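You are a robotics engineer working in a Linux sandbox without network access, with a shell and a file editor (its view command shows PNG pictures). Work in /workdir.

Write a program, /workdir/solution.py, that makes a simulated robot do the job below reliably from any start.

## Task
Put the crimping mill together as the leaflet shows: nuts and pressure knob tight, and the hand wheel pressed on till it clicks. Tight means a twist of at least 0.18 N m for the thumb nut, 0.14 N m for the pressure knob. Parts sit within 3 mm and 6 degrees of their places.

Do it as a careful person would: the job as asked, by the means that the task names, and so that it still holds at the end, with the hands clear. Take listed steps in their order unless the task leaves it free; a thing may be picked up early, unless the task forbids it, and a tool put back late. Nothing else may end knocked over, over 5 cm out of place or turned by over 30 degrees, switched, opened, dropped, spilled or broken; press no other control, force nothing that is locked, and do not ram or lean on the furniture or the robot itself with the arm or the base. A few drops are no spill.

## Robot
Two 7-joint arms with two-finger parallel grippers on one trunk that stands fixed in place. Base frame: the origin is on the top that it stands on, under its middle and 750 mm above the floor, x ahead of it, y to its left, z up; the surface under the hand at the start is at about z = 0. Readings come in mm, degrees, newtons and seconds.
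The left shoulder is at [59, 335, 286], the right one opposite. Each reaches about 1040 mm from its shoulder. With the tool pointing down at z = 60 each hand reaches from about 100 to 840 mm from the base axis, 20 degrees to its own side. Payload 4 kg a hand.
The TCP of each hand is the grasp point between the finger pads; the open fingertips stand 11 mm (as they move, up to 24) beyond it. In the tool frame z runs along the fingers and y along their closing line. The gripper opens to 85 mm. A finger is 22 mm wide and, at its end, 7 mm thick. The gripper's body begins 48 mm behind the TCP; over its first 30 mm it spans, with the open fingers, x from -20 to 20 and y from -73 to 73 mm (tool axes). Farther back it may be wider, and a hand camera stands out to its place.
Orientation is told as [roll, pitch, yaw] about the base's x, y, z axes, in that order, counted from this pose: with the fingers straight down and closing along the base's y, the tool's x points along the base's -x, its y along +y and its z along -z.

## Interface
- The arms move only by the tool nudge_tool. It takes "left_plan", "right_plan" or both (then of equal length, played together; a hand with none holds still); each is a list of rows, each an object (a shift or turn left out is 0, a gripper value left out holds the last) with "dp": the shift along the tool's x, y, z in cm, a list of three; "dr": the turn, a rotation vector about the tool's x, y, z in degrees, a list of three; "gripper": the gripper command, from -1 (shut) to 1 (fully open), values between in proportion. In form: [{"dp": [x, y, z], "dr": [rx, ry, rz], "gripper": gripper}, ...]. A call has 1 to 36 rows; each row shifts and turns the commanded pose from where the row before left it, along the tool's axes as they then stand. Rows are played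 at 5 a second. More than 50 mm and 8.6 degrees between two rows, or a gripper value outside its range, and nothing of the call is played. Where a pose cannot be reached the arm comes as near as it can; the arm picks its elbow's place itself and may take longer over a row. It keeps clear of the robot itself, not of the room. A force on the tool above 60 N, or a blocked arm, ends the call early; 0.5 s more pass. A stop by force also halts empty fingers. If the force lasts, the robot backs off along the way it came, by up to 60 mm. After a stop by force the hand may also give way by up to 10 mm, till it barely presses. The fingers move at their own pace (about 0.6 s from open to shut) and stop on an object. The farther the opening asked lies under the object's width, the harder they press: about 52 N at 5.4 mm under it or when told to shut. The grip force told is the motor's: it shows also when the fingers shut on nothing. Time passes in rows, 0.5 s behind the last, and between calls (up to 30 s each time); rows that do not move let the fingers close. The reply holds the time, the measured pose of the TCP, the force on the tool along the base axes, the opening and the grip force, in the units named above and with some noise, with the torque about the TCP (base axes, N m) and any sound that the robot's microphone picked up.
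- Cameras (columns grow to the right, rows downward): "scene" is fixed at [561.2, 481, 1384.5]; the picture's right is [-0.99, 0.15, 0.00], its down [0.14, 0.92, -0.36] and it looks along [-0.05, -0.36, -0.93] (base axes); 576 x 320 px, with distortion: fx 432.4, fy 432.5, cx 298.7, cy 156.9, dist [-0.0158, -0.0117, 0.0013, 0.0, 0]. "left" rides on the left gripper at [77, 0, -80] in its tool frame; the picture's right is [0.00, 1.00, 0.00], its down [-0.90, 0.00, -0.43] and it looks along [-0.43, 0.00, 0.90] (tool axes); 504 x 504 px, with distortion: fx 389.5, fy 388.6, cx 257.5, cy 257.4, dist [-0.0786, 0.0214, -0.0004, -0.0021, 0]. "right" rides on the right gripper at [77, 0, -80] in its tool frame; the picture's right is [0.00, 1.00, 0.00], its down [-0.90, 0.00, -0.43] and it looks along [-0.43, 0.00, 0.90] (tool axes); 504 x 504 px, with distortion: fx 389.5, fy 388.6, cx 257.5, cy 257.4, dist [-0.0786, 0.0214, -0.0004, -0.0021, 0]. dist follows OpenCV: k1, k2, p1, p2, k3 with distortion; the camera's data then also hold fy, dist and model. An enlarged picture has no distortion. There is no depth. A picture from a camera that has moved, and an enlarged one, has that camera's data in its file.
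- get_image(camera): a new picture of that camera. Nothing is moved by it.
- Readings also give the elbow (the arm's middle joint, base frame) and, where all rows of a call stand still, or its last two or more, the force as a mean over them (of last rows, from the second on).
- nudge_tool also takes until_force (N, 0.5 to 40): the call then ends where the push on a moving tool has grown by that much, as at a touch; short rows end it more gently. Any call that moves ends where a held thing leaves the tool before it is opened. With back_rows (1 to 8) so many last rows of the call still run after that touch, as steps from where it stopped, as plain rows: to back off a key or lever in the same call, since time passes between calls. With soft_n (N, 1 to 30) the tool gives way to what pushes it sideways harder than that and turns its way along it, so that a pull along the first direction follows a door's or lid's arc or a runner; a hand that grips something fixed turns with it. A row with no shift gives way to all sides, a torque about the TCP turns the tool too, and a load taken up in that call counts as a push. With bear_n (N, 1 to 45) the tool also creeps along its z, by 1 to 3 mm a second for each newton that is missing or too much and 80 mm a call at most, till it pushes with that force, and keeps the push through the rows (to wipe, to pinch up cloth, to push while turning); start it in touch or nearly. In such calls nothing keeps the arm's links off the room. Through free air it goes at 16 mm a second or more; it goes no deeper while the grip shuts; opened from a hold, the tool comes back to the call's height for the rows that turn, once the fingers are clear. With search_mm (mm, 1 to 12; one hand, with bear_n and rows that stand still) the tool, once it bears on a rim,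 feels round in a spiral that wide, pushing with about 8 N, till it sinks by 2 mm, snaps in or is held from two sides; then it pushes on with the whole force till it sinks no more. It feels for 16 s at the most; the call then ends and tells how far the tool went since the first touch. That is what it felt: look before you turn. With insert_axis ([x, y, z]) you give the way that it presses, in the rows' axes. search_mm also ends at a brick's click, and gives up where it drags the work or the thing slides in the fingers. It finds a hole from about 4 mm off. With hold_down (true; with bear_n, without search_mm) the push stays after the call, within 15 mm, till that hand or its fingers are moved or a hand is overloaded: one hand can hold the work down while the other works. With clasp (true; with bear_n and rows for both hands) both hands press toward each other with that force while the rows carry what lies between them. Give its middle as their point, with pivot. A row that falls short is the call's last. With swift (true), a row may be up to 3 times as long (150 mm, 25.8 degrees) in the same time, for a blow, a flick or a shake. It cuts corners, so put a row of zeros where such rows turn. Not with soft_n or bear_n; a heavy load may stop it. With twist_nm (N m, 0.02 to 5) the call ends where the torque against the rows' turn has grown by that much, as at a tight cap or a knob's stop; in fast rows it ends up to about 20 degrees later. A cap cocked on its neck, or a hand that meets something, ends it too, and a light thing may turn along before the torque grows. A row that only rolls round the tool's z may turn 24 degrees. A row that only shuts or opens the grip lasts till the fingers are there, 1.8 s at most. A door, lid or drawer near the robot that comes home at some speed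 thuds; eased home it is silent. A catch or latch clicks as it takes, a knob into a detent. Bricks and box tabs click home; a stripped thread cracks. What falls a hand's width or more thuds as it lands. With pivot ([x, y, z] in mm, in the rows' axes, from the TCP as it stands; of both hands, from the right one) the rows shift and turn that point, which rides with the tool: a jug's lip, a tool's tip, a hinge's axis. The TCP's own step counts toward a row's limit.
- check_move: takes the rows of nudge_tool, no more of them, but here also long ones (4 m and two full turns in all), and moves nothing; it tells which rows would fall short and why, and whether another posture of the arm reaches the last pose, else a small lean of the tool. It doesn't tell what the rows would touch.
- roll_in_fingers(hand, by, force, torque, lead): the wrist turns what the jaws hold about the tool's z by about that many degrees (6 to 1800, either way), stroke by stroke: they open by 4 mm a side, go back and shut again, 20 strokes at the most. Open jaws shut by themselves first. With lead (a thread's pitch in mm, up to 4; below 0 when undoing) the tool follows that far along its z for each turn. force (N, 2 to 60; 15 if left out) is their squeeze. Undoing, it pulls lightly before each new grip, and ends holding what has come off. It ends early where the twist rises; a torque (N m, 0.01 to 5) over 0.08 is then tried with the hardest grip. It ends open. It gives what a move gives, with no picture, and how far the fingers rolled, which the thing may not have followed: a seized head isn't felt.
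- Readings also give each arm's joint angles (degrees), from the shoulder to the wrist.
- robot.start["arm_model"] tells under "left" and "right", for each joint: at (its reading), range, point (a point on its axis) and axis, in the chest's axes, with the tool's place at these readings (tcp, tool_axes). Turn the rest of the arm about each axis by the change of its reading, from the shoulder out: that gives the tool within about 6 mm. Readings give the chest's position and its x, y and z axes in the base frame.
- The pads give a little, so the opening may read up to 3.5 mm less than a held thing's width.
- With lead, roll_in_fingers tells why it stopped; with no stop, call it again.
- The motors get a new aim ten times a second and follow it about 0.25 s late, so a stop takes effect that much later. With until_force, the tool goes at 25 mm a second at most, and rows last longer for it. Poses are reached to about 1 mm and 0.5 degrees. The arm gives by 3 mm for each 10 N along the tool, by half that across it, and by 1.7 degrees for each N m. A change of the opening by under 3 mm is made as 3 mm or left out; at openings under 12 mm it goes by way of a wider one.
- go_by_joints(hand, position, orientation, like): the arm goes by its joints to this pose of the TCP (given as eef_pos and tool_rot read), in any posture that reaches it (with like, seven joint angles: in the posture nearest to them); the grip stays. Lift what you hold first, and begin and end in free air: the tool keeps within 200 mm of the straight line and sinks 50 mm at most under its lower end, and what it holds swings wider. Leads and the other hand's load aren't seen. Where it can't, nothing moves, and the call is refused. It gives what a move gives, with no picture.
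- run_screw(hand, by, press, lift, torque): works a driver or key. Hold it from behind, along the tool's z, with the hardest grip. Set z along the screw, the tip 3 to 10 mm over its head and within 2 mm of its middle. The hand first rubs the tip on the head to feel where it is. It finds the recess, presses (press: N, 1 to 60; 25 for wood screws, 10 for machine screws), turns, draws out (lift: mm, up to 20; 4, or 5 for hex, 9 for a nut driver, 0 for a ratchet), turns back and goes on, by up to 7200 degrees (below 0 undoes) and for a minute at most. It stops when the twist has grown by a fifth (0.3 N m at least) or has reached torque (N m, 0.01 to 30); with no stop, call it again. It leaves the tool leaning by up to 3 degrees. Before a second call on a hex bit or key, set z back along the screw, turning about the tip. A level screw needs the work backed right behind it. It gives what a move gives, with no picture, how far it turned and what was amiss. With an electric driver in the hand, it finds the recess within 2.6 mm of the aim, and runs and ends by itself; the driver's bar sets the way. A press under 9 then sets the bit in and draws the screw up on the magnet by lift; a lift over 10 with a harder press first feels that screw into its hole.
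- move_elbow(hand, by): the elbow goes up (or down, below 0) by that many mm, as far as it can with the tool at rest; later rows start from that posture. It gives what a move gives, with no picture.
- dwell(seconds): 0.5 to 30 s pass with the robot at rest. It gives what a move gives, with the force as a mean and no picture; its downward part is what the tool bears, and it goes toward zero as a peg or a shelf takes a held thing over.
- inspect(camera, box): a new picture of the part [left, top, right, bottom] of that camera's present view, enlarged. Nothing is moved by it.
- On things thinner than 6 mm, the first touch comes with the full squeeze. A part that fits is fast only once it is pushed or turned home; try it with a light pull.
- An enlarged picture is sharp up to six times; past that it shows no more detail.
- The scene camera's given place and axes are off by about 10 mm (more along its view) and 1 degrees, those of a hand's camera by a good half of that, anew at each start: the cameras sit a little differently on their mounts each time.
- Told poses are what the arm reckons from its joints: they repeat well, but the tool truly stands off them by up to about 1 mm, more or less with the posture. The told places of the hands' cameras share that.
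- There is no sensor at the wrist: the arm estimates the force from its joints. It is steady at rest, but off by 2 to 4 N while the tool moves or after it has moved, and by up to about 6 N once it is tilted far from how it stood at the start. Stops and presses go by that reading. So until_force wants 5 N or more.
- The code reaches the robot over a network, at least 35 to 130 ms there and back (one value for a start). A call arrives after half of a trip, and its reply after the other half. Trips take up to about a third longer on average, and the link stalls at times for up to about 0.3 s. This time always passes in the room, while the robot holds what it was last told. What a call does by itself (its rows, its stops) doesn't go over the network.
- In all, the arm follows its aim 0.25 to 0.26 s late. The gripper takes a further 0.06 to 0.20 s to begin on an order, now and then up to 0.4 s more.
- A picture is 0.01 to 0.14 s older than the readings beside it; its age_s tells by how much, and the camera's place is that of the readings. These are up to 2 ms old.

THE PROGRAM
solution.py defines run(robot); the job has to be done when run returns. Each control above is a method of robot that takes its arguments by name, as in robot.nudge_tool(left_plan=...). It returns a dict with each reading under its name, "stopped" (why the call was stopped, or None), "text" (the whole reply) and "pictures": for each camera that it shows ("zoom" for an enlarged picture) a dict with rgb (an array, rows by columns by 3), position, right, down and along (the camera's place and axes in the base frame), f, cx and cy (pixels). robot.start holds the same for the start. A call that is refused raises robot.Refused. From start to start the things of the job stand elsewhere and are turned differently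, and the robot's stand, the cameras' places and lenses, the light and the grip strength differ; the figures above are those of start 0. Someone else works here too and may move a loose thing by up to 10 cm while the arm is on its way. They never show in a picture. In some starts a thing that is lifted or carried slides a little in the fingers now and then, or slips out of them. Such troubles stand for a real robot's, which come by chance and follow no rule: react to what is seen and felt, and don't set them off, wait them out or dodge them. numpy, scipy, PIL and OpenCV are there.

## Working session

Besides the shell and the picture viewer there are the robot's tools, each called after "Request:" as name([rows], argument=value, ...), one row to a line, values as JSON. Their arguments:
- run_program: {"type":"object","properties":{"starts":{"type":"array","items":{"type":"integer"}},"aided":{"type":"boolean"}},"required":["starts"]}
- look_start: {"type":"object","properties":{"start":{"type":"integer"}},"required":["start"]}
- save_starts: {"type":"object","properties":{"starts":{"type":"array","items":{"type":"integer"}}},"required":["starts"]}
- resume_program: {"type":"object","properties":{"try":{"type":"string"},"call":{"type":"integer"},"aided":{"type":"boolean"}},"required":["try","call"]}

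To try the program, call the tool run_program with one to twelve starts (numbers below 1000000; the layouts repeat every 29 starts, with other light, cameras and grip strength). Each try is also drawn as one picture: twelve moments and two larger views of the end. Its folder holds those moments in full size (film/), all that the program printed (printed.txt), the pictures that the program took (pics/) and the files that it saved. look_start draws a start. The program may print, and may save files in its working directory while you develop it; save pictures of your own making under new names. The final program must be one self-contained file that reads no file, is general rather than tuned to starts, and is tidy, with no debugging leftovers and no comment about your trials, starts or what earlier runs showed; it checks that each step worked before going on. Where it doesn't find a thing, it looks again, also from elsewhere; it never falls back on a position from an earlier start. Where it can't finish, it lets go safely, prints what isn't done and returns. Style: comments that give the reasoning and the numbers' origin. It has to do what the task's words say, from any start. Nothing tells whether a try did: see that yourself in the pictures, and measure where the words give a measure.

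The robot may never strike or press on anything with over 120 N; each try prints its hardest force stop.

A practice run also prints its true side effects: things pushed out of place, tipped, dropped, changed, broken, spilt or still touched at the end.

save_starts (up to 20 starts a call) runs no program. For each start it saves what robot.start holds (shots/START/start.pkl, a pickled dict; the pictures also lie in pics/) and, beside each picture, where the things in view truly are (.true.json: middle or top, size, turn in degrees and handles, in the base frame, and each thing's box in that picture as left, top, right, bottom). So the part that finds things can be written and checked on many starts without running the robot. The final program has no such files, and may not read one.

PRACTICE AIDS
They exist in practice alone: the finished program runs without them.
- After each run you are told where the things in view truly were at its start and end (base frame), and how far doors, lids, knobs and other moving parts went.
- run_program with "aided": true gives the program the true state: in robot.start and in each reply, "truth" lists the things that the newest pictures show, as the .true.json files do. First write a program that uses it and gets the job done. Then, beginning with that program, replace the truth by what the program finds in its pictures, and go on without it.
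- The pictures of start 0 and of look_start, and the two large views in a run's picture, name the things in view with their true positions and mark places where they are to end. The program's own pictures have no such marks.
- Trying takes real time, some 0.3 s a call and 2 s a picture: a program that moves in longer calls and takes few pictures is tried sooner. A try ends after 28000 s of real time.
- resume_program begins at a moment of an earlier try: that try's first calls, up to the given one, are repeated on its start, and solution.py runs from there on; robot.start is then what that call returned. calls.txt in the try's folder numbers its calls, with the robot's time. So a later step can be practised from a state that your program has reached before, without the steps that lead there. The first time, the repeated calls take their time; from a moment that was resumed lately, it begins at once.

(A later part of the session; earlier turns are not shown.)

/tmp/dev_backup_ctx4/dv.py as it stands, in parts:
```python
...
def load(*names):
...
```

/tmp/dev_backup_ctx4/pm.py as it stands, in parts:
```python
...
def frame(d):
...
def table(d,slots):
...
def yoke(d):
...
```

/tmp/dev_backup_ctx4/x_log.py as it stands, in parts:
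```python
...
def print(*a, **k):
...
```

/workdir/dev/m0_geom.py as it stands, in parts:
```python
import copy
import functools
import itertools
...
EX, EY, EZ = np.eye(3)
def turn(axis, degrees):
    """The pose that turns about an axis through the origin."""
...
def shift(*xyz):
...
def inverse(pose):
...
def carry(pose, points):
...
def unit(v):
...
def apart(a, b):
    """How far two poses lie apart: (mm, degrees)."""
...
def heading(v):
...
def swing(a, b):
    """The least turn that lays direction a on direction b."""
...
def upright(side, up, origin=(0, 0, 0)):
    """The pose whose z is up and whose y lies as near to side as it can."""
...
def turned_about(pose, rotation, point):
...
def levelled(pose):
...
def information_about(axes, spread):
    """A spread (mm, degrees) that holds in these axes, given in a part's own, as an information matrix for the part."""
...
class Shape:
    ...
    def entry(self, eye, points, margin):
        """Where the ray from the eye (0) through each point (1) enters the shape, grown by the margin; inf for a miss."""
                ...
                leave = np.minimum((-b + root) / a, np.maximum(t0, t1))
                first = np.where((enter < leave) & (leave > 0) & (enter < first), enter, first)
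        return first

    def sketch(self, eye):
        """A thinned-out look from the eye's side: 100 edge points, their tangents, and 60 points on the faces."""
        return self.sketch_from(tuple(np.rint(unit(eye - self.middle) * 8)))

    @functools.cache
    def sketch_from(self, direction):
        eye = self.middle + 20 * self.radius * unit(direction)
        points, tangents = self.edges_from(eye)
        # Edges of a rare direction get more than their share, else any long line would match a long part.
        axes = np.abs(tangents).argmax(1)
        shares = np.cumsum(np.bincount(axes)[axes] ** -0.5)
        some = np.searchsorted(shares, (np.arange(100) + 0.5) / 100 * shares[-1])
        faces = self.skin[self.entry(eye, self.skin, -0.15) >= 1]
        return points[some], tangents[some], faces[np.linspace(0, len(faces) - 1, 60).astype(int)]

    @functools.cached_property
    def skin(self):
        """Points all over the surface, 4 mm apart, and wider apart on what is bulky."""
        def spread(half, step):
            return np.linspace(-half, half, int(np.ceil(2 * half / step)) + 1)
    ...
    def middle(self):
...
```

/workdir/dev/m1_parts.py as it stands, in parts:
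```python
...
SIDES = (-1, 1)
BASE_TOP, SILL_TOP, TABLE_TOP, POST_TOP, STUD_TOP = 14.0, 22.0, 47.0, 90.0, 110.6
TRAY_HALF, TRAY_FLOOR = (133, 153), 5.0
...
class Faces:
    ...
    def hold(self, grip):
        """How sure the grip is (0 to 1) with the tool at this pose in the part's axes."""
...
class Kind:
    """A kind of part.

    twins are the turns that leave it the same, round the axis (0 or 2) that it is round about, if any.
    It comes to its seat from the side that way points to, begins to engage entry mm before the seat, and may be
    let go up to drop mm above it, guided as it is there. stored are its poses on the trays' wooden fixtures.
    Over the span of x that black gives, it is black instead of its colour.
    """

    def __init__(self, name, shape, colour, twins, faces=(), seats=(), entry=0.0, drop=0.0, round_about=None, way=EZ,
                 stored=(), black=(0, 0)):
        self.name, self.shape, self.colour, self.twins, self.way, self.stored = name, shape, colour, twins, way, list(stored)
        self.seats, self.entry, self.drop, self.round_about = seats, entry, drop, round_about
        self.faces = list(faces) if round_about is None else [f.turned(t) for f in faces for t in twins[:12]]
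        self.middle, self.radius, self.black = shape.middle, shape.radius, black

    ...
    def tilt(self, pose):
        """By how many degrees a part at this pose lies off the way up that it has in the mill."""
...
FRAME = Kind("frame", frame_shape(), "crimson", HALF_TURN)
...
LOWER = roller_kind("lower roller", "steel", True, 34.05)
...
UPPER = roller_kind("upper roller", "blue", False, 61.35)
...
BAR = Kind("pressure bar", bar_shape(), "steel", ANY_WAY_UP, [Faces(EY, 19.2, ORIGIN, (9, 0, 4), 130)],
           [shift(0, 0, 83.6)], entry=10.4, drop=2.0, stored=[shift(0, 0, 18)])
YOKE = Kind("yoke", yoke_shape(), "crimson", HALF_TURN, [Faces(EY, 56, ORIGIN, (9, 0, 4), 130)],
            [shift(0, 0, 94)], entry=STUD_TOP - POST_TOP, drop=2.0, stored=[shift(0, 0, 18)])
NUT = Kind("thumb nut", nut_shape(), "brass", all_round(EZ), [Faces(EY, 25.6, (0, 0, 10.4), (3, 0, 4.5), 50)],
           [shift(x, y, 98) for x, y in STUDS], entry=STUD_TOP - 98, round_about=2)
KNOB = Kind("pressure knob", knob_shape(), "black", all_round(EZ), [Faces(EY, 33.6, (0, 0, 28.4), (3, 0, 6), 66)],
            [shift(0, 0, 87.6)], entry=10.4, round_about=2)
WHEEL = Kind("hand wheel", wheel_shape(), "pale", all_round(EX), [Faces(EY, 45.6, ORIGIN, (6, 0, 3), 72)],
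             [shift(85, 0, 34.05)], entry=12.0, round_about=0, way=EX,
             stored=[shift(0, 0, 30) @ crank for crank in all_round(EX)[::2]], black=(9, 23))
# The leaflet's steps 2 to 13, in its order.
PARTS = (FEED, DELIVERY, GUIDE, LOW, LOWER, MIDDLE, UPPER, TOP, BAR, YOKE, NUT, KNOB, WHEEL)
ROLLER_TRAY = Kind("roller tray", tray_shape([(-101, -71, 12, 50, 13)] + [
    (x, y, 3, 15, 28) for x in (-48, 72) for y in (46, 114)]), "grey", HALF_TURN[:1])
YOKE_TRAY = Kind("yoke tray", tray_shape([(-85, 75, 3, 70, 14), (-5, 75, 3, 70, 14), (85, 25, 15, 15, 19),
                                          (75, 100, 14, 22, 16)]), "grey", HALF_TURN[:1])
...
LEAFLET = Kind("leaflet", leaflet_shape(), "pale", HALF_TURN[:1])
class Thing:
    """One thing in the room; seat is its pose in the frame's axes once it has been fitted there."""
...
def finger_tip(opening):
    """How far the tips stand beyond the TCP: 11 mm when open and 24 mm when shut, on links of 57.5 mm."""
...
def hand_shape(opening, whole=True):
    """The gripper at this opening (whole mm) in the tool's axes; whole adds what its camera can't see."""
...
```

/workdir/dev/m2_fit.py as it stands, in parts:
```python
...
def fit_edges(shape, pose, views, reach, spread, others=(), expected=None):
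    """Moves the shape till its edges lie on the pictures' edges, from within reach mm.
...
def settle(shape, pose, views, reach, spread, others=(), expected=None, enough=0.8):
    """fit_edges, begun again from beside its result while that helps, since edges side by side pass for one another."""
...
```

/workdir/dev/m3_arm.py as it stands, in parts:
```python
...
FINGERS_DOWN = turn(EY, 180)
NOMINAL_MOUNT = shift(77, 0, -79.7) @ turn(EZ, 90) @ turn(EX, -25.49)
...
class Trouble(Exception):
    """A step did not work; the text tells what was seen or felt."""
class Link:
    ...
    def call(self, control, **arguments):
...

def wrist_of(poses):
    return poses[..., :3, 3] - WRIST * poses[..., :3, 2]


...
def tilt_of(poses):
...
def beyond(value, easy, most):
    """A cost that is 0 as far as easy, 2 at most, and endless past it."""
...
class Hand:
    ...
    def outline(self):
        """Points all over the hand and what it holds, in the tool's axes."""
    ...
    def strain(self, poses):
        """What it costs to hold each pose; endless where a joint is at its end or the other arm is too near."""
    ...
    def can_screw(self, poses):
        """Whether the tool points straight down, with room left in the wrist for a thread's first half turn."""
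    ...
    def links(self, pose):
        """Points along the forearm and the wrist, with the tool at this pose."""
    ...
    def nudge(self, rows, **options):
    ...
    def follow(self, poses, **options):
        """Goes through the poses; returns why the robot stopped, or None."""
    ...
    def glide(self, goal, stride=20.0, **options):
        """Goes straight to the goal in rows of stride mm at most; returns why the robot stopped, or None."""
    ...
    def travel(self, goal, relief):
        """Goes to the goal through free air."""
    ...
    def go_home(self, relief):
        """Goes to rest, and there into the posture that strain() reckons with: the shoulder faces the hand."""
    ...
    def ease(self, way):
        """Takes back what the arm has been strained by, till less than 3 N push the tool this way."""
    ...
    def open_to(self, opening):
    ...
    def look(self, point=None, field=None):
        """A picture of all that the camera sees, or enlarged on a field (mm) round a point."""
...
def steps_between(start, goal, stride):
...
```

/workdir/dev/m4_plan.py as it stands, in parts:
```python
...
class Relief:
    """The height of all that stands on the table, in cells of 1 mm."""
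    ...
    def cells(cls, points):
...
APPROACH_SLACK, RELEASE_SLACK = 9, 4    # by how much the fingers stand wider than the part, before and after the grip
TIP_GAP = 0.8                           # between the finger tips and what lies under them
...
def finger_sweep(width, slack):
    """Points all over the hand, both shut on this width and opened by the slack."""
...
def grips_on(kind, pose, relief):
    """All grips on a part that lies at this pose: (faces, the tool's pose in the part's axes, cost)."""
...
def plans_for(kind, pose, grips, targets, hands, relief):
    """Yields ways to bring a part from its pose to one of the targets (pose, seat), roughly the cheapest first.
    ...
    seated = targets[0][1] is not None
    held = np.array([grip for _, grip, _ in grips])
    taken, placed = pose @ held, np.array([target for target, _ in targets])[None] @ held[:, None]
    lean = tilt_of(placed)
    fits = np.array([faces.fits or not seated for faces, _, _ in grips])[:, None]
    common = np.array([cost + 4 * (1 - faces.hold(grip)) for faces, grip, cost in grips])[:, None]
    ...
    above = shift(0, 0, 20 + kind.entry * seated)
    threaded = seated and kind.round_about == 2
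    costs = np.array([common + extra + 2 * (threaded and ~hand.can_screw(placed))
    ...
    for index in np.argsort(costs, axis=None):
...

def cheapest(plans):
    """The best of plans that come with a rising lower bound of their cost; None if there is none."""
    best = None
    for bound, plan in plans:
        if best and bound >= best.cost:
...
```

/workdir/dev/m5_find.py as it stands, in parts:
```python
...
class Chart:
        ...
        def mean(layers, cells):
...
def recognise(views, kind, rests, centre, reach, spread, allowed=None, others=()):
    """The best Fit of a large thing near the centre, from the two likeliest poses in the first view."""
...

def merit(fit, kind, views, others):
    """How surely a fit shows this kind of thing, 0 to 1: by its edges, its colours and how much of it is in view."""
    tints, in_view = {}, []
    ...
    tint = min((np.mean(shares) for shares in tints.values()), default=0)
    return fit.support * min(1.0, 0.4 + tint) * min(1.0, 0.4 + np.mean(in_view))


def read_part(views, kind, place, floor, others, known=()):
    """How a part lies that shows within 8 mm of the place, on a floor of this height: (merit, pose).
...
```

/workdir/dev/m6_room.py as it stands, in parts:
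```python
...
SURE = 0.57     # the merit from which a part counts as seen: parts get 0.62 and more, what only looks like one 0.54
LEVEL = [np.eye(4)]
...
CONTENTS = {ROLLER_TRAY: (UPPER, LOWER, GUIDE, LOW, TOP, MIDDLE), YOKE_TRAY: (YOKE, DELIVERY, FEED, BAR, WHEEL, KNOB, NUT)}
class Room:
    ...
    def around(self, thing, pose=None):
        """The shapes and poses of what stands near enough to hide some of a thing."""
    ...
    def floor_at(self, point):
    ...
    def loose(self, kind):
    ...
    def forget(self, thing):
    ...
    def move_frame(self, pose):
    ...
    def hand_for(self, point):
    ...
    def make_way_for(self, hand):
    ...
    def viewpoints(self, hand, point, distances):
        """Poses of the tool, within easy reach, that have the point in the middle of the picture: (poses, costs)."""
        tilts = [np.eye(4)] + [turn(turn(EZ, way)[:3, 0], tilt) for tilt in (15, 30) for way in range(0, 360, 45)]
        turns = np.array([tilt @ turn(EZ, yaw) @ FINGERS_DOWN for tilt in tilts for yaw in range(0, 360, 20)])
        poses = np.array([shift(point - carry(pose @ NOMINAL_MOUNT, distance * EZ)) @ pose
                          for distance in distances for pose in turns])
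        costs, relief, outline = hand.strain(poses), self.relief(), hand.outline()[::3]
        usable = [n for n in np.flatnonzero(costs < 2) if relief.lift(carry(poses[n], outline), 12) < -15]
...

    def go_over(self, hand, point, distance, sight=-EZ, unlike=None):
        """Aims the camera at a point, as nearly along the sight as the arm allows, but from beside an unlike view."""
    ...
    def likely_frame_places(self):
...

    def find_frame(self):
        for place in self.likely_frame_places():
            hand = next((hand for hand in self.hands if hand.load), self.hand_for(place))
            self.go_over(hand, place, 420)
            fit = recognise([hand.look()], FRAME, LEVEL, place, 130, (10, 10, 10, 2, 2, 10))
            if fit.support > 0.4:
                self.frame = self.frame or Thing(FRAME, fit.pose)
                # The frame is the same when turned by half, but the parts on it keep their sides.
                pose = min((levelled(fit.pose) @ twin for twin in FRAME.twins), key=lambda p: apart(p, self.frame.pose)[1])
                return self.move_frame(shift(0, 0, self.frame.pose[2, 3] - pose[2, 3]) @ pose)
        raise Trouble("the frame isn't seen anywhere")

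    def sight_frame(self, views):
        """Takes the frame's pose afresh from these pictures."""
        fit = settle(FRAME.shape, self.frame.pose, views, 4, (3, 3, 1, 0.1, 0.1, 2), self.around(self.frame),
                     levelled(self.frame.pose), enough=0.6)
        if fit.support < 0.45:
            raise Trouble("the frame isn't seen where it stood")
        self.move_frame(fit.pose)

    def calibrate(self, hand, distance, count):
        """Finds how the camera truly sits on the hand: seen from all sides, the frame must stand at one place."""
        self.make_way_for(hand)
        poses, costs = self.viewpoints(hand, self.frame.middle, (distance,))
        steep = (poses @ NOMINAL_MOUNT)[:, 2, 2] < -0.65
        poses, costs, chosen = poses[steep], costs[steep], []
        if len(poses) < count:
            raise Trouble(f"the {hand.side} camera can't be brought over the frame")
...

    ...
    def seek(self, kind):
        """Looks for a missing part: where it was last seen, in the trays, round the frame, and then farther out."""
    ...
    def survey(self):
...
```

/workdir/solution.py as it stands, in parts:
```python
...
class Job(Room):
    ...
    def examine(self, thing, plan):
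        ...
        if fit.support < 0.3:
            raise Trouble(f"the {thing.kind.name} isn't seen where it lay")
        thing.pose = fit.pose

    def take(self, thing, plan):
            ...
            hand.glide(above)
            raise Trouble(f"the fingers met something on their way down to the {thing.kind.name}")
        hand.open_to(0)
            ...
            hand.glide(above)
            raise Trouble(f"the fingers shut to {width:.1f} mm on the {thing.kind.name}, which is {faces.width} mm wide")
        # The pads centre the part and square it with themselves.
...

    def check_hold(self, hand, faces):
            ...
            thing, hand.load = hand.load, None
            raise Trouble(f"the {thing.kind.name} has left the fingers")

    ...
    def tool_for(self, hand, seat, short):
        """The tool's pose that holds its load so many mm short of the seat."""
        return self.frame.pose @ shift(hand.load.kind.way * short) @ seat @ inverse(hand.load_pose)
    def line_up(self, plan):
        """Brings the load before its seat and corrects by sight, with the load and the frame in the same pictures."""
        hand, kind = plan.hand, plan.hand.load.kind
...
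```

```bash
cd /workdir/dev; python3 - <<'EOF'
def sub(path, old, new, count=1):
    s = open(path).read()
    assert s.count(old) >= 1, (path, old)
    open(path, 'w').write(s.replace(old, new, count))
s = open('m6_room.py').read()
a, b = s.index('    def find_frame(self):'), s.index('    def calibrate(self')
s = s[:a] + '''    def find_frame(self):
        for place in self.likely_frame_places():
            hand = next((hand for hand in self.hands if hand.load), self.hand_for(place))
            self.go_over(hand, place, 420)
            views = [hand.look()]
            if self.frame and self.sight_frame(views):
                return
            fit = recognise(views, FRAME, LEVEL, place, 130, (10, 10, 10, 2, 2, 10))
            if fit.support > 0.4:
                self.frame = self.frame or Thing(FRAME, fit.pose)
                # The frame is the same when turned by half, but the parts on it keep their sides.
                before = self.frame.pose
                self.move_frame(min((levelled(fit.pose) @ twin for twin in FRAME.twins), key=lambda pose: apart(pose, before)[1]))
                if self.sight_frame(views):
                    return
                self.move_frame(before)
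        raise Trouble("the frame isn't seen anywhere")

    def sight_frame(self, views):
        """Takes the frame's pose afresh from these pictures; False if they show that it isn't where it stood."""
        fit = settle(FRAME.shape, self.frame.pose, views, 4, (3, 3, 1, 0.1, 0.1, 2), self.around(self.frame),
                     levelled(self.frame.pose), enough=0.6)
        if fit.support > 0.5:
            self.move_frame(fit.pose)
        return fit.support > 0.5 or fit.count < 40

''' + s[b:]
s = s.replace('''        tilts = [np.eye(4)] + [turn(turn(EZ, way)[:3, 0], tilt) for tilt in (15, 30) for way in range(0, 360, 45)]
        turns = np.array([tilt @ turn(EZ, yaw) @ FINGERS_DOWN for tilt in tilts for yaw in range(0, 360, 20)])
        poses = np.array([shift(point - carry(pose @ NOMINAL_MOUNT, distance * EZ)) @ pose
                          for distance in distances for pose in turns])
''', '''        poses = np.array([shift(point - carry(pose @ NOMINAL_MOUNT, distance * EZ)) @ pose
                          for distance in distances for pose in pointing_down(15, 30)])
''')
open('m6_room.py', 'w').write(s)
sub('m3_arm.py', '''def wrist_of(poses):''', '''@functools.cache
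def pointing_down(*tilts):
    """Turns of the tool: straight down or tilted so much to eight sides, and each of these at all headings."""
    leans = [np.eye(4)] + [turn(turn(EZ, way)[:3, 0], tilt) for tilt in tilts for way in range(0, 360, 45)]
    return np.array([lean @ turn(EZ, yaw) @ FINGERS_DOWN for lean in leans for yaw in range(0, 360, 20)])


def wrist_of(poses):''')
sub('m1_parts.py', '''    let go up to drop mm above it, guided as it is there. stored are its poses on the trays' wooden fixtures.
''', '''    let go up to drop mm above it, guided as it is there. The last tight mm are pressed, or screwed where there is
    a thread (its pitch in mm, the twist to give in N m). stored are its poses on the trays' wooden fixtures.
''')
sub('m1_parts.py', '''                 stored=(), black=(0, 0)):''', '''                 stored=(), black=(0, 0), tight=0.0, thread=None):''')
sub('m1_parts.py', '''        self.seats, self.entry, self.drop, self.round_about = seats, entry, drop, round_about
''', '''        self.seats, self.entry, self.drop, self.round_about = seats, entry, drop, round_about
        self.tight, self.thread = tight, thread
''')
sub('m1_parts.py', '''NUT = Kind(''', '''# Nuts (M6) and knob (M8) get twice the twist that is asked for, since the wrist reads it only to 0.12 N m.
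NUT = Kind(''')
sub('m1_parts.py', 'entry=STUD_TOP - 98, round_about=2)', 'entry=STUD_TOP - 98, round_about=2, tight=5.7, thread=(1.0, 0.38))')
sub('m1_parts.py', 'entry=10.4, round_about=2)', 'entry=10.4, round_about=2, tight=6.2, thread=(1.25, 0.31))')
sub('m1_parts.py', 'black=(9, 23))', 'black=(9, 23), tight=2.0)')
sub('m4_plan.py', 'threaded = seated and kind.round_about == 2', 'threaded = seated and kind.thread is not None')
EOF
cat > m7_job.py <<'EOF'
# ---------------------------------------------------------------- the job
HOVER = 5.0     # mm before a part would engage, where it is lined up by sight
EASY = 6.0      # a plan that costs more has a shallow grip or a joint near its end, so a way round is weighed too
DETOUR = 3.0    # what it costs to set a part down and take it afresh


class Impasse(Trouble):
    """A trouble that beginning the step afresh would only make worse."""


class Job(Room):
    # -------- planning
    def free_seats(self, kind):
        taken = [thing.seat[:3, 3] for thing in self.parts if thing.kind is kind and thing.seat is not None]
        return [seat for seat in kind.seats if all(np.linalg.norm(seat[:3, 3] - place) > 10 for place in taken)]

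    def seat_targets(self, kind, frame):
        return [(frame @ seat @ twin, seat @ twin) for seat in self.free_seats(kind) for twin in kind.twins]

    def spot_targets(self, kind, rest, relief):
        """Poses for a part to rest so at three roomy places. Between the things that stand on it, there is table."""
        feet = np.vstack([carry(thing.pose, thing.kind.shape.skin) for thing in (self.frame, self.leaflet, *self.trays)])
        free = np.zeros(Relief.SIZE, np.uint8)
        cv2.fillConvexPoly(free, cv2.convexHull(Relief.cells(feet[feet[:, 2] < 20])[:, ::-1].astype(np.int32)), 1)
        free &= relief.grown[0] < self.frame.pose[2, 3] + TRAY_FLOOR + 2.5
        room = cv2.distanceTransform(free, cv2.DIST_L2, 3)[::5, ::5]
        places = (5 * np.argwhere(room > kind.radius + 4) + Relief.CORNER).astype(float)
        worth = np.minimum(room[room > kind.radius + 4], kind.radius + 45) - np.linalg.norm(places - self.frame.middle[:2], axis=1) / 8
        spots = []
        for place in places[np.argsort(-worth)]:
            if len(spots) < 3 and all(np.linalg.norm(place - spot) > 100 for spot in spots):
                spots.append(place)
        return [(shift(*spot, self.floor_at((*spot, 0))) @ turn(EZ, yaw) @ rest, None)
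                for spot in spots for yaw in range(0, 360, 20)]

    def plan(self, thing):
        """How to bring a part to its seat, or else to a place where it lies better; None if there is no way."""
        kind, relief = thing.kind, self.relief(thing)
        grips = grips_on(kind, thing.pose, relief)
        hands = {hand: np.linalg.norm(hand.pose[:2, 3] - thing.middle[:2]) / 600 for hand in self.hands}
        seating = {hand: cost + (self.holding_pose(hand, self.frame.pose)[0] if kind is WHEEL else 0)
                   for hand, cost in hands.items()}
        best = cheapest(plans_for(kind, thing.pose, grips, self.seat_targets(kind, self.frame.pose), seating, relief))
        # What could roll away or topple is set down only if nothing else will do.
        if best and (best.cost < EASY or kind.round_about is not None and kind is not NUT):
            return best
        for rest in kind.rests:
            # A part that was set down before must now come nearer to upright, so that this ends.
            if kind.tilt(rest) < kind.tilt(thing.pose) + (-20 if thing.set_down else 40):
                dearer = {hand: cost + DETOUR + kind.tilt(rest) / 15 for hand, cost in hands.items()}
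                plan = cheapest(plans_for(kind, thing.pose, grips, self.spot_targets(kind, rest, relief), dearer, relief), best)
                best = plan
        return best

    def holding_pose(self, pressing_hand, frame):
        """Where the other hand holds the mill down, on the yoke's far end, while this one presses on the wheel.

        Returns (cost, pose). The wheel's hand leans outward by about 30 degrees to be clear of the yoke.
        """
        holder = self.other(pressing_hand)
        pressing = pressing_hand.links(frame @ WHEEL.seats[0] @ turn(EY, 30) @ FINGERS_DOWN)
        poses = frame @ shift(-55, -12, 101) @ pointing_down(12, 24) @ shift(0, 0, -finger_tip(0))
        along = poses[:, :3, :3].transpose(0, 2, 1) @ frame[:3, 0]
        gaps = np.array([np.linalg.norm(holder.links(pose)[:, None] - pressing, axis=2).min() for pose in poses])
        # Best with the camera and the lean away from the other hand, and the fingers' wide side along the yoke.
        costs = (holder.strain(poses) + beyond(-gaps, -240, -135) + 0.04 * tilt_of(poses) - 3 * along[:, 2]
                 + 0.5 * (1 + along[:, 0]) + beyond(np.abs(along[:, 1]), 0.2, 0.7))
        return costs.min(), poses[costs.argmin()]

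    def choose_front(self):
        """The frame is the same from both ends, so the wheel is given the end where it is easier to press on."""
        wheel = self.find(WHEEL)[0]

        def cost(frame):
            mill = [Thing(kind, frame @ seat) for kind in (YOKE, NUT, KNOB) for seat in kind.seats]
            relief = Relief([self.stand, self.leaflet, self.frame, *self.trays, *mill], frame[2, 3])
            hands = {hand: self.holding_pose(hand, frame)[0] for hand in self.hands}
            plan = cheapest(plans_for(WHEEL, wheel.pose, grips_on(WHEEL, wheel.pose, relief),
                                      self.seat_targets(WHEEL, frame), hands, relief))
            return plan.cost if plan else 100 + min(hands.values())

        self.move_frame(min((self.frame.pose @ twin for twin in FRAME.twins), key=cost))

    # -------- taking
    def find(self, kind):
        if not self.loose(kind):
            self.seek(kind)
        return self.loose(kind)

    def close_views(self, thing, plan):
        """Two close views of a part; with a plan, the second is from where the fingers will come down."""
        field = 2 * thing.kind.radius + 40
        if not plan:
            hand = self.hand_for(thing.middle)
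            self.go_over(hand, thing.middle, 220)
            first = hand.look(thing.middle, field)
            self.go_over(hand, thing.middle, 220, unlike=first)
            return [first, hand.look(thing.middle, field)]
        hand, relief, views = plan.hand, self.relief(), []
        self.make_way_for(hand)
        ready = shift(0, 0, 45) @ thing.pose @ plan.grip
        # With the tool 60 mm back the camera is right over the part, which gives 25 degrees between the two sights.
        sides = [shift(0, 0, 10) @ ready @ shift(x, y, 0) for x, y in ((-60, 0), (-30, 50), (-30, -50), (50, 0))]
        for pose in (next((pose for pose in sides if np.isfinite(hand.strain(pose))), ready), ready):
            hand.travel(shift(0, 0, max(0, relief.lift(carry(pose, hand.outline()), 12) + 12)) @ pose, relief)
            views.append(hand.look(thing.middle, field))
        return views

    def examine(self, thing, plan):
        """Takes a part's pose afresh, and returns the plan that suits it then."""
        for _ in range(3):
            score, pose = read_part(self.close_views(thing, plan), thing.kind, thing.middle, self.floor_at(thing.middle),
                                    self.around(thing), [thing.pose])
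            if score < SURE - 0.07:
                self.forget(thing)
                raise Trouble(f"the {thing.kind.name} isn't seen where it lay")
            thing.pose, looked = pose, plan and plan.hand
            plan = self.plan(thing)
            if plan and plan.hand is looked:
                return plan
        raise Trouble(f"no grip is found for the {thing.kind.name}")

    def close_on(self, hand, thing, faces, grip):
        """Grips a part, and returns the pose that the fingers came down from."""
        goal = thing.pose @ grip
        above = shift(unit(EZ - goal[2, 1] * goal[:3, 1]) * (2 * min(thing.kind.radius, 15) + 10)) @ goal
        hand.open_to(faces.width + APPROACH_SLACK)
        hand.travel(above, self.relief())
        if hand.glide(goal, 5, until_force=8):
            hand.glide(above)
            raise Trouble(f"the fingers met something on their way down to the {thing.kind.name}")
        hand.open_to(0)
        width = hand.opening
        if not -4.5 < width - faces.width < 2:
            hand.open_to(max(width, faces.width) + APPROACH_SLACK)
            hand.glide(above)
            raise Trouble(f"the fingers shut to {width:.1f} mm on the {thing.kind.name}, which is {faces.width} mm wide")
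        # The pads centre the part and square it with themselves.
        held = inverse(hand.pose) @ thing.pose
        axes = held @ faces.axes
        held = turned_about(held, swing(axes[:3, 1], np.sign(axes[1, 1]) * EY), axes[:3, 3])
        hand.load, hand.faces = thing, faces
        hand.taken = hand.load_pose = shift(0, -axes[1, 3], 0) @ held
        return above

    def check_hold(self, hand):
        if hand.opening < hand.faces.width - 5:
            thing, hand.load = hand.load, None
            thing.pose = hand.pose @ hand.load_pose
            self.forget(thing)
            raise Trouble(f"the {thing.kind.name} has left the fingers")

    def sight_load(self, hand):
        """Takes afresh how the part sits in the fingers. Returns the views, or None if they don't show the part."""
        self.check_hold(hand)
        thing, shape = hand.load, hand.load.kind.shape
        views = [hand.look(carry(hand.pose @ hand.load_pose, shape.middle), 2 * shape.radius + 25), hand.look()]
        tool, pads = views[0].tool, inverse(hand.taken)
        pads[:3, 3] = hand.faces.axes[:3, 3]
        others, expected = self.around(thing, tool @ hand.load_pose), tool @ hand.taken
        # The pads leave it free only to slide and turn between them, and it does so only now and then.
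        firm = information_about(pads, (0.4, 0.3, 0.6, 0.5, 1.0, 0.5))
        slid = information_about(pads, (1.5, 0.3, 5.0, 0.5, 10.0, 0.5))
        best = fit_edges(shape, tool @ hand.load_pose, views, 3, firm, others, expected)
        slides = itertools.product((0, 3, 6), (0, -8, 8, -18, 18)) if best.support < 0.75 else [(0, 0)]
        starts = [shift(0, 0, -down) @ expected @ pads @ turn(EY, angle) @ inverse(pads) for down, angle in slides]
        other = max((fit_edges(shape, start, views, 3, slid, others, expected) for start in starts), key=lambda fit: fit.support)
        if other.support > max(best.support + 0.08, 0.45):
            best, hand.taken = other, inverse(tool) @ other.pose
        if best.support < 0.4:
            return None
        hand.load_pose = inverse(tool) @ best.pose
        return views

    # -------- letting go
    def lift_clear(self, hand):
        """Rises till the fingers have room to open fully."""
        lift = self.relief().lift(carry(hand.aim, hand_shape(85).skin), 4) + 10
        if lift > 0:
            hand.glide(shift(0, 0, max(lift, 30)) @ hand.aim, 10)
        hand.open_to(85)

    def let_go(self, hand):
        thing, hand.load = hand.load, None
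        thing.pose = hand.pose @ hand.load_pose
        hand.open_to(max(hand.opening, hand.faces.width + RELEASE_SLACK))
        self.lift_clear(hand)

    def set_down(self, hand, target):
        hand.travel(shift(0, 0, 25) @ target @ inverse(hand.load_pose), self.relief())
        self.sight_load(hand)
        goal = target @ inverse(hand.load_pose)
        hand.follow(steps_between(hand.aim, shift(0, 0, 15) @ goal, 8) + steps_between(
            shift(0, 0, 15) @ goal, shift(0, 0, -2) @ goal, 3), until_force=6)
        self.let_go(hand)

    def put_back(self, hand):
        """Sets the load down where it was taken, or at a free place if that was on the frame."""
        thing = hand.load
        targets = [thing.pose]
        if np.linalg.norm(thing.middle - self.frame.middle) < FRAME.radius:
            targets = [pose for rest in thing.kind.rests for pose, _ in self.spot_targets(thing.kind, rest, self.relief())] or targets
        tools = np.array(targets) @ inverse(hand.load_pose)
        self.set_down(hand, targets[np.argmin(hand.strain(tools) + 0.1 * tilt_of(tools))])

    # -------- seating
    def tool_for(self, hand, seat, short):
        """The tool's pose that holds its load so many mm short of the seat."""
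        return self.frame.pose @ shift(hand.load.kind.way * short) @ seat @ inverse(hand.load_pose)

    def line_up(self, hand, seat):
        """Brings the load before its seat and corrects by sight, with the load and the frame in the same pictures."""
        kind, near = hand.load.kind, False
        for _ in range(6):
            if not near:
                hand.travel(self.tool_for(hand, seat, kind.entry + HOVER + 6), self.relief())
            views = self.sight_load(hand)
            if not views:
                raise Trouble(f"the {kind.name} isn't seen in the fingers as it was taken")
            near = self.sight_frame(views)
            if not near:
                self.find_frame()
                continue
            goal = self.tool_for(hand, seat, kind.entry + HOVER)
            distance, angle = apart(hand.pose, goal)
            if distance < 1.2 and angle < 1:
                return
            hand.glide(goal, 8)
        if not near:
            raise Trouble(f"the frame isn't seen beside the {kind.name}")

    def insert(self, hand, seat):
        """Brings the load as far into its seat as it goes freely. Where it catches, it is tried a little aside."""
        kind, way = hand.load.kind, self.frame.pose[:3, :3] @ hand.load.kind.way
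        sides = [np.zeros(3)] * 2 + [0.9 * side * axis for axis in np.eye(3) if not axis @ kind.way for side in SIDES]
        for aside in sides:
            self.line_up(hand, seat)
            fingers = carry(self.tool_for(hand, seat, 0), finger_sweep(hand.faces.width, RELEASE_SLACK))
            drop = np.clip(self.relief().lift(fingers) + TIP_GAP, 0, kind.drop)
            before, goal = (self.tool_for(hand, shift(aside) @ seat, short) for short in (kind.entry + 2, drop))
            hand.follow([before] + steps_between(before, goal, 4), until_force=8)
            # A chamfer needs a push to centre the part. The frame slides from 16 N sideways.
            for push in (10, 14, 18, None) if kind.way[2] else (10, None):
                self.check_hold(hand)
                short = (hand.pose - goal)[:3, 3] @ way
                if short < 1.2 + 1.2 * kind.tight:
                    return
                if push:
                    hand.glide(goal, 2, until_force=push)
            self.back_out(hand, seat)
        raise Trouble(f"the {kind.name} stops {short:.1f} mm short of its seat")

    def back_out(self, hand, seat):
        hand.glide(self.tool_for(hand, seat, hand.load.kind.entry + HOVER + 6), 5)

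    def sight_seat(self, hand, thing, seat, allowed):
        """Whether a part that was let go at its seat sits within the allowed mm of it; its pose is taken afresh."""
        kind, views = thing.kind, []
        for _ in range(3):
            if views:
                self.go_over(hand, carry(self.frame.pose @ seat, kind.middle), 200, unlike=views[-1])
            thing.pose = self.frame.pose @ seat
            views += [hand.look(), hand.look(thing.middle, 2 * kind.radius + 25)]
            if not self.sight_frame(views[-2:]):
                self.find_frame()
                views = [hand.look()]
            home, others = self.frame.pose @ seat, self.around(thing)
            fits = [fit_edges(kind.shape, shift(0, 0, height) @ home, views, 3, (0.7, 0.7, 3, 3, 3, 1.5), others)
                    for height in np.arange(0, kind.entry + 4, 3.5)]
            scores = [merit(fit, kind, views, others, whole=False) * (fit.count > 40) for fit in fits]
            thing.pose = fits[np.argmax(scores)].pose
            distance, angle = apart(home, thing.pose)
            if max(scores) > SURE and distance < allowed and angle < 4:
                return True
        if max(scores) < SURE - 0.07:
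            self.forget(thing)
            raise Trouble(f"the {kind.name} isn't seen at its seat")
        return False

    # -------- threads and the wheel
    def take_along_axis(self, thing, seat):
        """Grips a nut or knob that stands on its thread so that the wrist can turn it; returns the hand."""
        home = self.frame.pose @ seat
        thing.pose = shift(0, 0, thing.pose[2, 3] - home[2, 3]) @ home
        options = [(hand.strain(thing.pose @ grip) + cost + np.linalg.norm(hand.pose[:3, 3] - thing.middle) / 400, hand, faces, grip)
                   for faces, grip, cost in grips_on(thing.kind, thing.pose, self.relief(thing))
                   for hand in self.hands if hand.can_screw(thing.pose @ grip)]
        _, hand, faces, grip = min(options, key=lambda option: option[0])
        self.make_way_for(hand)
        hand.travel(shift(0, 0, 45) @ thing.pose @ grip, self.relief())
        before = self.frame.pose
        self.sight_frame([hand.look()])
        thing.pose = self.frame.pose @ inverse(before) @ thing.pose
        self.close_on(hand, thing, faces, grip)
        return hand

    def screw_down(self, hand, seat):
        thing, kind = hand.load, hand.load.kind
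        pitch, twist = kind.thread
        if not hand.can_screw(hand.pose) or np.linalg.norm(hand.load_pose[:2, 3]) > 1.2:
            self.let_go(hand)
        for _ in range(3):
            hand = hand if hand.load else self.take_along_axis(thing, seat)
            # The first half turn is made in one grip and under a light push, so that the thread takes.
            hand.nudge([{}] * 4 + [{"dr": [0, 0, 20]}] * 8, bear_n=6, twist_nm=twist)
            for _ in range(int(kind.tight / pitch / 1.5) + 2):
                stopped = self.link.call("roll_in_fingers", hand=hand.side, by=540, force=15, torque=twist, lead=pitch)["stopped"]
                if stopped:
                    break
            hand.aim = hand.pose
            self.let_go(hand)
            if self.sight_seat(hand, thing, seat, 1.6) and "rose to the torque" in (stopped or ""):
                return
        raise Impasse(f"the {kind.name} doesn't come tight on its seat")

    def press_on(self, hand, seat):
        """Presses the wheel till it clicks. That takes more than the mill's friction, so the other hand holds it down."""
        holder, way = self.other(hand), self.frame.pose[:3, 0]
        try:
            if "snap" not in self.link.sounds:
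                holder.open_to(6)
                holder.travel(self.holding_pose(hand, self.frame.pose)[1] @ shift(0, 0, -4), self.relief())
                holder.nudge([{}] * 12, bear_n=28, hold_down=True)
                for _ in range(9):      # each push adds about 5 N
                    if hand.push(-4 * way)["stopped"] or "snap" in self.link.sounds:
                        break
                hand.ease(way)
                holder.aim = holder.pose
                holder.glide(shift(0, 0, 50) @ holder.aim, 15)
                holder.go_home(self.relief())
        finally:
            if "snap" not in self.link.sounds:
                self.back_out(hand, seat)
        if "snap" not in self.link.sounds:
            raise Trouble("the hand wheel doesn't click")
        self.let_go(hand)

    # -------- the steps
    def fit(self, kind):
        """Fits one part of this kind; on the way it may be set down, to be turned over or brought nearer."""
        for _ in range(5):
            thing, plan = min(((thing, self.plan(thing)) for thing in self.find(kind)),
                              key=lambda entry: entry[1].cost if entry[1] else np.inf)
            plan = self.examine(thing, plan)
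            hand, seat = plan.hand, plan.seat
            hand.glide(self.close_on(hand, thing, plan.faces, plan.grip), 8)
            self.check_hold(hand)
            if seat is not None:
                break
            self.set_down(hand, plan.target)
            thing.set_down = True
        else:
            raise Trouble(f"the {kind.name} doesn't come to lie so that it can be fitted")
        self.link.sounds.clear()
        self.insert(hand, seat)
        if kind.thread:
            self.screw_down(hand, seat)
        elif kind is WHEEL:
            self.press_on(hand, seat)
        else:
            self.let_go(hand)
            if not self.sight_seat(hand, thing, seat, 2.4):
                raise Trouble(f"the {kind.name} sits {apart(self.frame.pose @ seat, thing.pose)[0]:.0f} mm off its seat")
        thing.seat = seat
        self.move_frame(self.frame.pose)

    def empty_hands(self):
        for hand in self.hands:
            hand.aim = hand.pose
            if hand.load:
                with contextlib.suppress(Trouble):
                    self.check_hold(hand)
                    self.put_back(hand)
            if hand.load:
                self.let_go(hand)
            self.lift_clear(hand)

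    def persist(self, step, *arguments):
        """Does a step; after a trouble the hands are emptied, the frame is looked for, and it is begun afresh."""
        for attempt in range(7):
            try:
                if attempt:
                    self.empty_hands()
                    self.find_frame()
                return step(*arguments)
            except Trouble as trouble:
                if isinstance(trouble, Impasse) or attempt == 6:
                    raise
                print(f"Trying again: {trouble}.")

    def assemble(self):
        self.persist(self.survey)
        self.persist(self.choose_front)
        for kind in PARTS:
            for _ in kind.seats:
                self.persist(self.fit, kind)

    def withdraw(self):
        self.empty_hands()
        for hand in self.hands:
            hand.go_home(self.relief())


EOF
cat > m9_run.py <<'EOF'
def run(robot):
    job = Job(robot)
    for step in (job.assemble, job.withdraw):
        try:
            step()
        except (Trouble, ArithmeticError, ValueError, cv2.error) as trouble:
            print(f"Stopped: {trouble}.")
    missing = [kind.name for kind in PARTS for _ in job.free_seats(kind)]
    print(f"Not fitted: {', '.join(missing)}." if missing else "The mill is put together.")
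EOF
python3 - <<'EOF'
def sub(path, old, new, count=1):
    s = open(path).read()
    assert s.count(old) >= 1, (path, old)
    open(path, 'w').write(s.replace(old, new, count))
sub('m0_geom.py', 'import copy\n', 'import contextlib\nimport copy\n')
sub('m4_plan.py', '''def cheapest(plans):
    """The best of plans that come with a rising lower bound of their cost; None if there is none."""
    best = None
''', '''def cheapest(plans, best=None):
    """The best of plans that come with a rising lower bound of their cost, and of the best one so far."""
''')
sub('m7_job.py', '''                plan = cheapest(plans_for(kind, thing.pose, grips, self.spot_targets(kind, rest, relief), dearer, relief), best)
                best = plan
''', '''                best = cheapest(plans_for(kind, thing.pose, grips, self.spot_targets(kind, rest, relief), dearer, relief), best)
''')
sub('m5_find.py', '''def merit(fit, kind, views, others):
    """How surely a fit shows this kind of thing, 0 to 1: by its edges, its colours and how much of it is in view."""''',
'''def merit(fit, kind, views, others, whole=True):
    """How surely a fit shows this kind of thing, 0 to 1: by its edges, its colours, and whether it is in view as a whole."""''')
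sub('m5_find.py', 'min(1.0, 0.4 + np.mean(in_view))', 'min(1.0, 0.4 + np.mean(in_view) + (not whole))')
EOF
cat > t3.py <<'EOF'
# offline: plan the whole job on the detections
from dv import *
import pickle
K={k.name:k for k in PARTS}
class R: pass
def make(n):
    S=pickle.load(open(f'../runs/026_start{n}/survey.pkl','rb')); r=R(); r.start=pickle.load(open(f'../shots/{n}/start.pkl','rb'))
    job=Job(r); job.frame=Thing(FRAME,S['frame'])
    det=pickle.load(open(f'/tmp/det{n}.pkl','rb'))
    job.parts=[Thing(K[name],P) for t,name,extra,P,m in det if not extra and m>0.57]
    for t,kind in ((0,YOKE_TRAY),(1,ROLLER_TRAY)):
        T=levelled(S[f'T{t}']); f=[p for p in job.parts if p.kind is CONTENTS[kind][0]]
        if f:
            T=T@turn(EZ,180*(carry(inverse(T),f[0].middle)[1]<0)); job.trays.append(Thing(kind,T))
            print('  ',kind.name,[(p.kind.name[:5],carry(inverse(T),p.middle).round().tolist()) for p in job.parts if p.kind in (UPPER,LOWER,YOKE,BAR,WHEEL,KNOB) and p.kind in CONTENTS[kind]])
    back=unit(np.cross(S['T1'][:3,3]-S['T0'][:3,3],EZ)); back*=-np.sign(back@S['frame'][:3,3])
    job.leaflet=Thing(LEAFLET,levelled(S['leaflet']) if n not in (1,10,13,19) else upright(back,EZ,S['frame'][:3,3]+230*back))
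    return job
def place(h,P):
    h.link.readings[f'{h.side}_eef_pos']=P[:3,3]; h.link.readings[f'{h.side}_tool_rot']=Rotation.from_matrix((P@inverse(FINGERS_DOWN))[:3,:3]).as_euler('xyz',degrees=True)
if __name__=='__main__':
  for n in map(int,sys.argv[1:]):
    print('== layout',n); job=make(n); t0=time.time()
    for h in job.hands: place(h,h.rest)
    if job.loose(WHEEL): job.choose_front()
    print('   frame',job.frame.pose[:2,3],'heading %.0f'%heading(job.frame.pose[:3,0]),[round(job.holding_pose(h,job.frame.pose)[0],1) for h in job.hands],'%.0fs'%(time.time()-t0))
    line=[]
    for k in PARTS:
        for seat in k.seats:
            for step in range(4):
                L=job.loose(k)
                if not L:
                    t=Thing(k,None); t.seat=job.free_seats(k)[0]; job.parts.append(t); job.move_frame(job.frame.pose); line.append(k.name[:5]+' ?'); break
                t,p=min(((t,job.plan(t)) for t in L),key=lambda e:e[1].cost if e[1] else 99)
                if not p:
                    line.append(f'{k.name[:5]} NONE tilt {k.tilt(t.pose):.0f} at {t.middle.round()}'); t.seat=job.free_seats(k)[0]; job.move_frame(job.frame.pose); break
                line.append(f"{k.name[:5]}{'' if p.seat is not None else ' PARK'} {p.hand.side[0]}{p.cost:.1f}"+(f"[{k.tilt(t.pose):.0f}: {tilt_of(t.pose@p.grip):.0f}>{tilt_of(p.target@p.grip):.0f} h{p.faces.hold(p.grip):.1f}]" if p.cost>3 else ''))
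                place(p.hand,shift(0,0,40)@p.target@p.grip); place(job.other(p.hand),job.other(p.hand).rest)
                if p.seat is None: t.pose=p.target; t.set_down=True
                else: t.seat=p.seat; job.move_frame(job.frame.pose); break
    print('  ','; '.join(line),'%.0fs'%(time.time()-t0),flush=True)
EOF
export OMP_NUM_THREADS=1; (python3 t3.py 0 1 2 13 19 > /tmp/a.txt 2>&1 &  python3 t3.py 21 24 26 10 15 > /tmp/b.txt 2>&1; wait); cat /tmp/a.txt /tmp/b.txt
```

```text
== layout 0
   yoke tray [('yoke', [-45.0, 105.0, 18.0]), ('press', [-45.0, 30.0, 18.0]), ('hand ', [83.0, 100.0, 30.0]), ('press', [108.0, 3.0, 25.0])]
   roller tray [('upper', [12.0, 112.0, 24.0]), ('lower', [24.0, 44.0, 24.0])]
   frame [433.47 -97.15] heading -22 [np.float64(1.6), np.float64(-0.1)] 1s
   feed  r1.6; deliv r0.8; paper r2.2; paper r4.2[0: 30>30 h1.0]; low b r0.9; low b r1.0; lower r0.8; middl r1.5; middl r2.7; upper r0.8; top b r0.9; top b r1.1; press r0.5; yoke r0.5; thumb r1.4; thumb r4.1[0: 0>0 h1.0]; press r1.4; hand  r2.6 2s
== layout 1
   yoke tray [('yoke', [-45.0, 105.0, 17.0]), ('press', [-45.0, 30.0, 18.0]), ('hand ', [83.0, 100.0, 32.0]), ('press', [152.0, -152.0, 18.0])]
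   roller tray [('upper', [13.0, 107.0, 25.0]), ('lower', [24.0, 39.0, 24.0])]
   frame [445.17 -22.89] heading 99 [np.float64(-0.2), np.float64(3.5)] 1s
   feed  l0.9; deliv l0.4; paper r0.6; paper r5.5[67: 47>20 h0.7]; low b r1.1; low b r2.8; lower r1.1; middl r0.7; middl r0.5; upper r1.3; top b r1.2; top b r1.4; press l0.8; yoke l1.1; thumb l0.5; thumb l4.4[0: 20>20 h1.0]; press l0.7; hand  l2.6 2s
== layout 2
   yoke tray [('yoke', [-45.0, 104.0, 19.0]), ('press', [-45.0, 30.0, 18.0]), ('hand ', [82.0, 99.0, 32.0]), ('press', [124.0, -103.0, 22.0])]
   roller tray [('upper', [12.0, 106.0, 25.0]), ('lower', [23.0, 39.0, 26.0])]
   frame [476.52 -14.  ] heading -160 [np.float64(0.1), np.float64(-0.2)] 1s
   feed  r1.6; deliv r0.8; paper r0.6; paper PARK r13.4[90: 10>10 h0.6]; paper NONE tilt 90 at [ 420. -180.    4.]; low b r1.1; low b r1.5; lower r0.8; middl r0.5; middl r1.1; upper r0.6; top b r1.0; top b r2.3; press r0.6; yoke r0.6; thumb r0.9; thumb r2.6; press r3.0; hand  r2.4 2s
== layout 13
   yoke tray [('yoke', [-45.0, 105.0, 18.0]), ('press', [-46.0, 30.0, 17.0]), ('hand ', [83.0, 100.0, 31.0]), ('press', [62.0, -49.0, 23.0])]
   roller tray [('upper', [13.0, 112.0, 23.0]), ('lower', [24.0, 45.0, 22.0])]
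   frame [530.14  -2.16] heading -175 [np.float64(0.0), np.float64(-0.0)] 0s
   feed  l0.9; deliv l0.6; paper r0.9; paper PARK r12.3[90: 0>0 h0.9]; paper NONE tilt 90 at [385.   0.   4.]; low b r1.1; low b r1.2; lower r0.8; middl r0.5; middl r0.8; upper r0.5; top b r1.9; top b r2.8; press l0.7; yoke l0.7; thumb l0.8; thumb l1.6; press l0.7; hand  l2.7 2s
== layout 19
   yoke tray [('yoke', [-44.0, 104.0, 18.0]), ('press', [-44.0, 30.0, 18.0]), ('hand ', [84.0, 99.0, 31.0]), ('press', [72.0, 161.0, 18.0])]
   roller tray [('upper', [13.0, 106.0, 24.0]), ('lower', [24.0, 39.0, 25.0])]
   frame [461.13 -62.74] heading -87 [np.float64(0.4), np.float64(-0.2)] 1s
   feed  r1.6; deliv r0.8; paper r1.6; paper r2.9; low b r1.2; low b r4.1[0: 0>0 h0.6]; lower r0.8; middl r1.3; middl PARK r7.4[90: 40>50 h1.0]; middl r0.3; upper r0.7; top b r0.9; top b ?; press r0.6; yoke r0.6; thumb r1.1; thumb r3.0[7: 7>0 h1.0]; press r2.3; hand  r7.1[0: 31>31 h0.4] 2s
== layout 21
   yoke tray [('yoke', [-45.0, 105.0, 18.0]), ('press', [-45.0, 30.0, 18.0]), ('hand ', [83.0, 100.0, 31.0]), ('press', [108.0, 4.0, 26.0])]
   roller tray [('upper', [12.0, 112.0, 25.0]), ('lower', [23.0, 45.0, 24.0])]
   frame [458.77 -85.98] heading -18 [np.float64(1.3), np.float64(-0.2)] 1s
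   feed  r1.8; deliv r1.1; paper r1.9; paper PARK r12.5[164: 47>30 h1.0]; paper PARK r9.0[90: 50>40 h1.0]; paper r0.2; low b r1.0; low b r2.5; lower r0.9; middl r0.6; middl r4.7[90: 50>40 h1.0]; upper r0.9; top b r1.6; top b r1.9; press r0.6; yoke r0.6; thumb r1.4; thumb r2.2; press r4.5[3: 13>10 h1.0]; hand  r2.8 3s
== layout 24
   yoke tray [('yoke', [-45.0, 100.0, 19.0]), ('press', [-45.0, 26.0, 19.0]), ('hand ', [83.0, 96.0, 31.0]), ('press', [39.0, -136.0, 23.0])]
   roller tray [('upper', [14.0, 111.0, 23.0]), ('lower', [25.0, 43.0, 24.0])]
   frame [435.62  56.99] heading 5 [np.float64(-0.2), np.float64(0.6)] 1s
   feed  l1.7; deliv l0.9; paper l0.4; paper PARK l13.3[90: 10>10 h0.7]; paper NONE tilt 90 at [435. 205.   4.]; low b l1.3; low b l1.3; lower l1.0; middl l0.6; middl l2.4; upper l0.7; top b l1.2; top b l2.0; press l0.6; yoke l0.5; thumb l0.6; thumb l4.5[0: 20>20 h1.0]; press l3.9[1: 10>10 h1.0]; hand  l2.3 2s
== layout 26
   yoke tray [('yoke', [-45.0, 105.0, 17.0]), ('press', [-45.0, 30.0, 18.0]), ('hand ', [83.0, 100.0, 31.0]), ('press', [125.0, 48.0, 24.0])]
   roller tray [('upper', [12.0, 112.0, 25.0]), ('lower', [23.0, 45.0, 24.0])]
   frame [436.57 -33.2 ] heading -133 [np.float64(0.8), np.float64(-0.2)] 1s
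   feed  r1.5; deliv r0.6; paper r6.3[66: 46>20 h0.5]; paper l8.3[90: 50>40 h0.2]; low b r1.2; low b r1.1; lower r1.2; middl r0.4; middl r0.6; upper r0.7; top b r1.1; top b r2.4; press r0.5; yoke r0.7; thumb r0.9; thumb r1.3; press r0.9; hand  r2.4 2s
== layout 10
   roller tray [('upper', [13.0, 111.0, 23.0]), ('lower', [24.0, 44.0, 23.0])]
   frame [498.32  20.77] heading 42 [np.float64(0.2), np.float64(inf)] 0s
   feed  ?; deliv ?; paper r0.7; paper r0.4; low b r1.4; low b r2.3; lower r1.0; middl r0.9; middl r0.9; upper r0.9; top b r1.3; top b r3.9[31: 1>30 h0.7]; press ?; yoke ?; thumb ?; thumb ?; press ?; hand  ? 1s
== layout 15
   roller tray [('upper', [13.0, 112.0, 25.0]), ('lower', [24.0, 45.0, 25.0])]
   frame [493.56  25.03] heading 34 [np.float64(0.2), np.float64(inf)] 0s
   feed  ?; deliv ?; paper l1.9; paper r2.4; low b r1.7; low b l3.2[0: 0>0 h0.6]; lower l0.9; middl l1.1; middl l1.7; upper l0.9; top b l1.7; top b l2.5; press ?; yoke ?; thumb ?; thumb ?; press ?; hand  ? 1s
```

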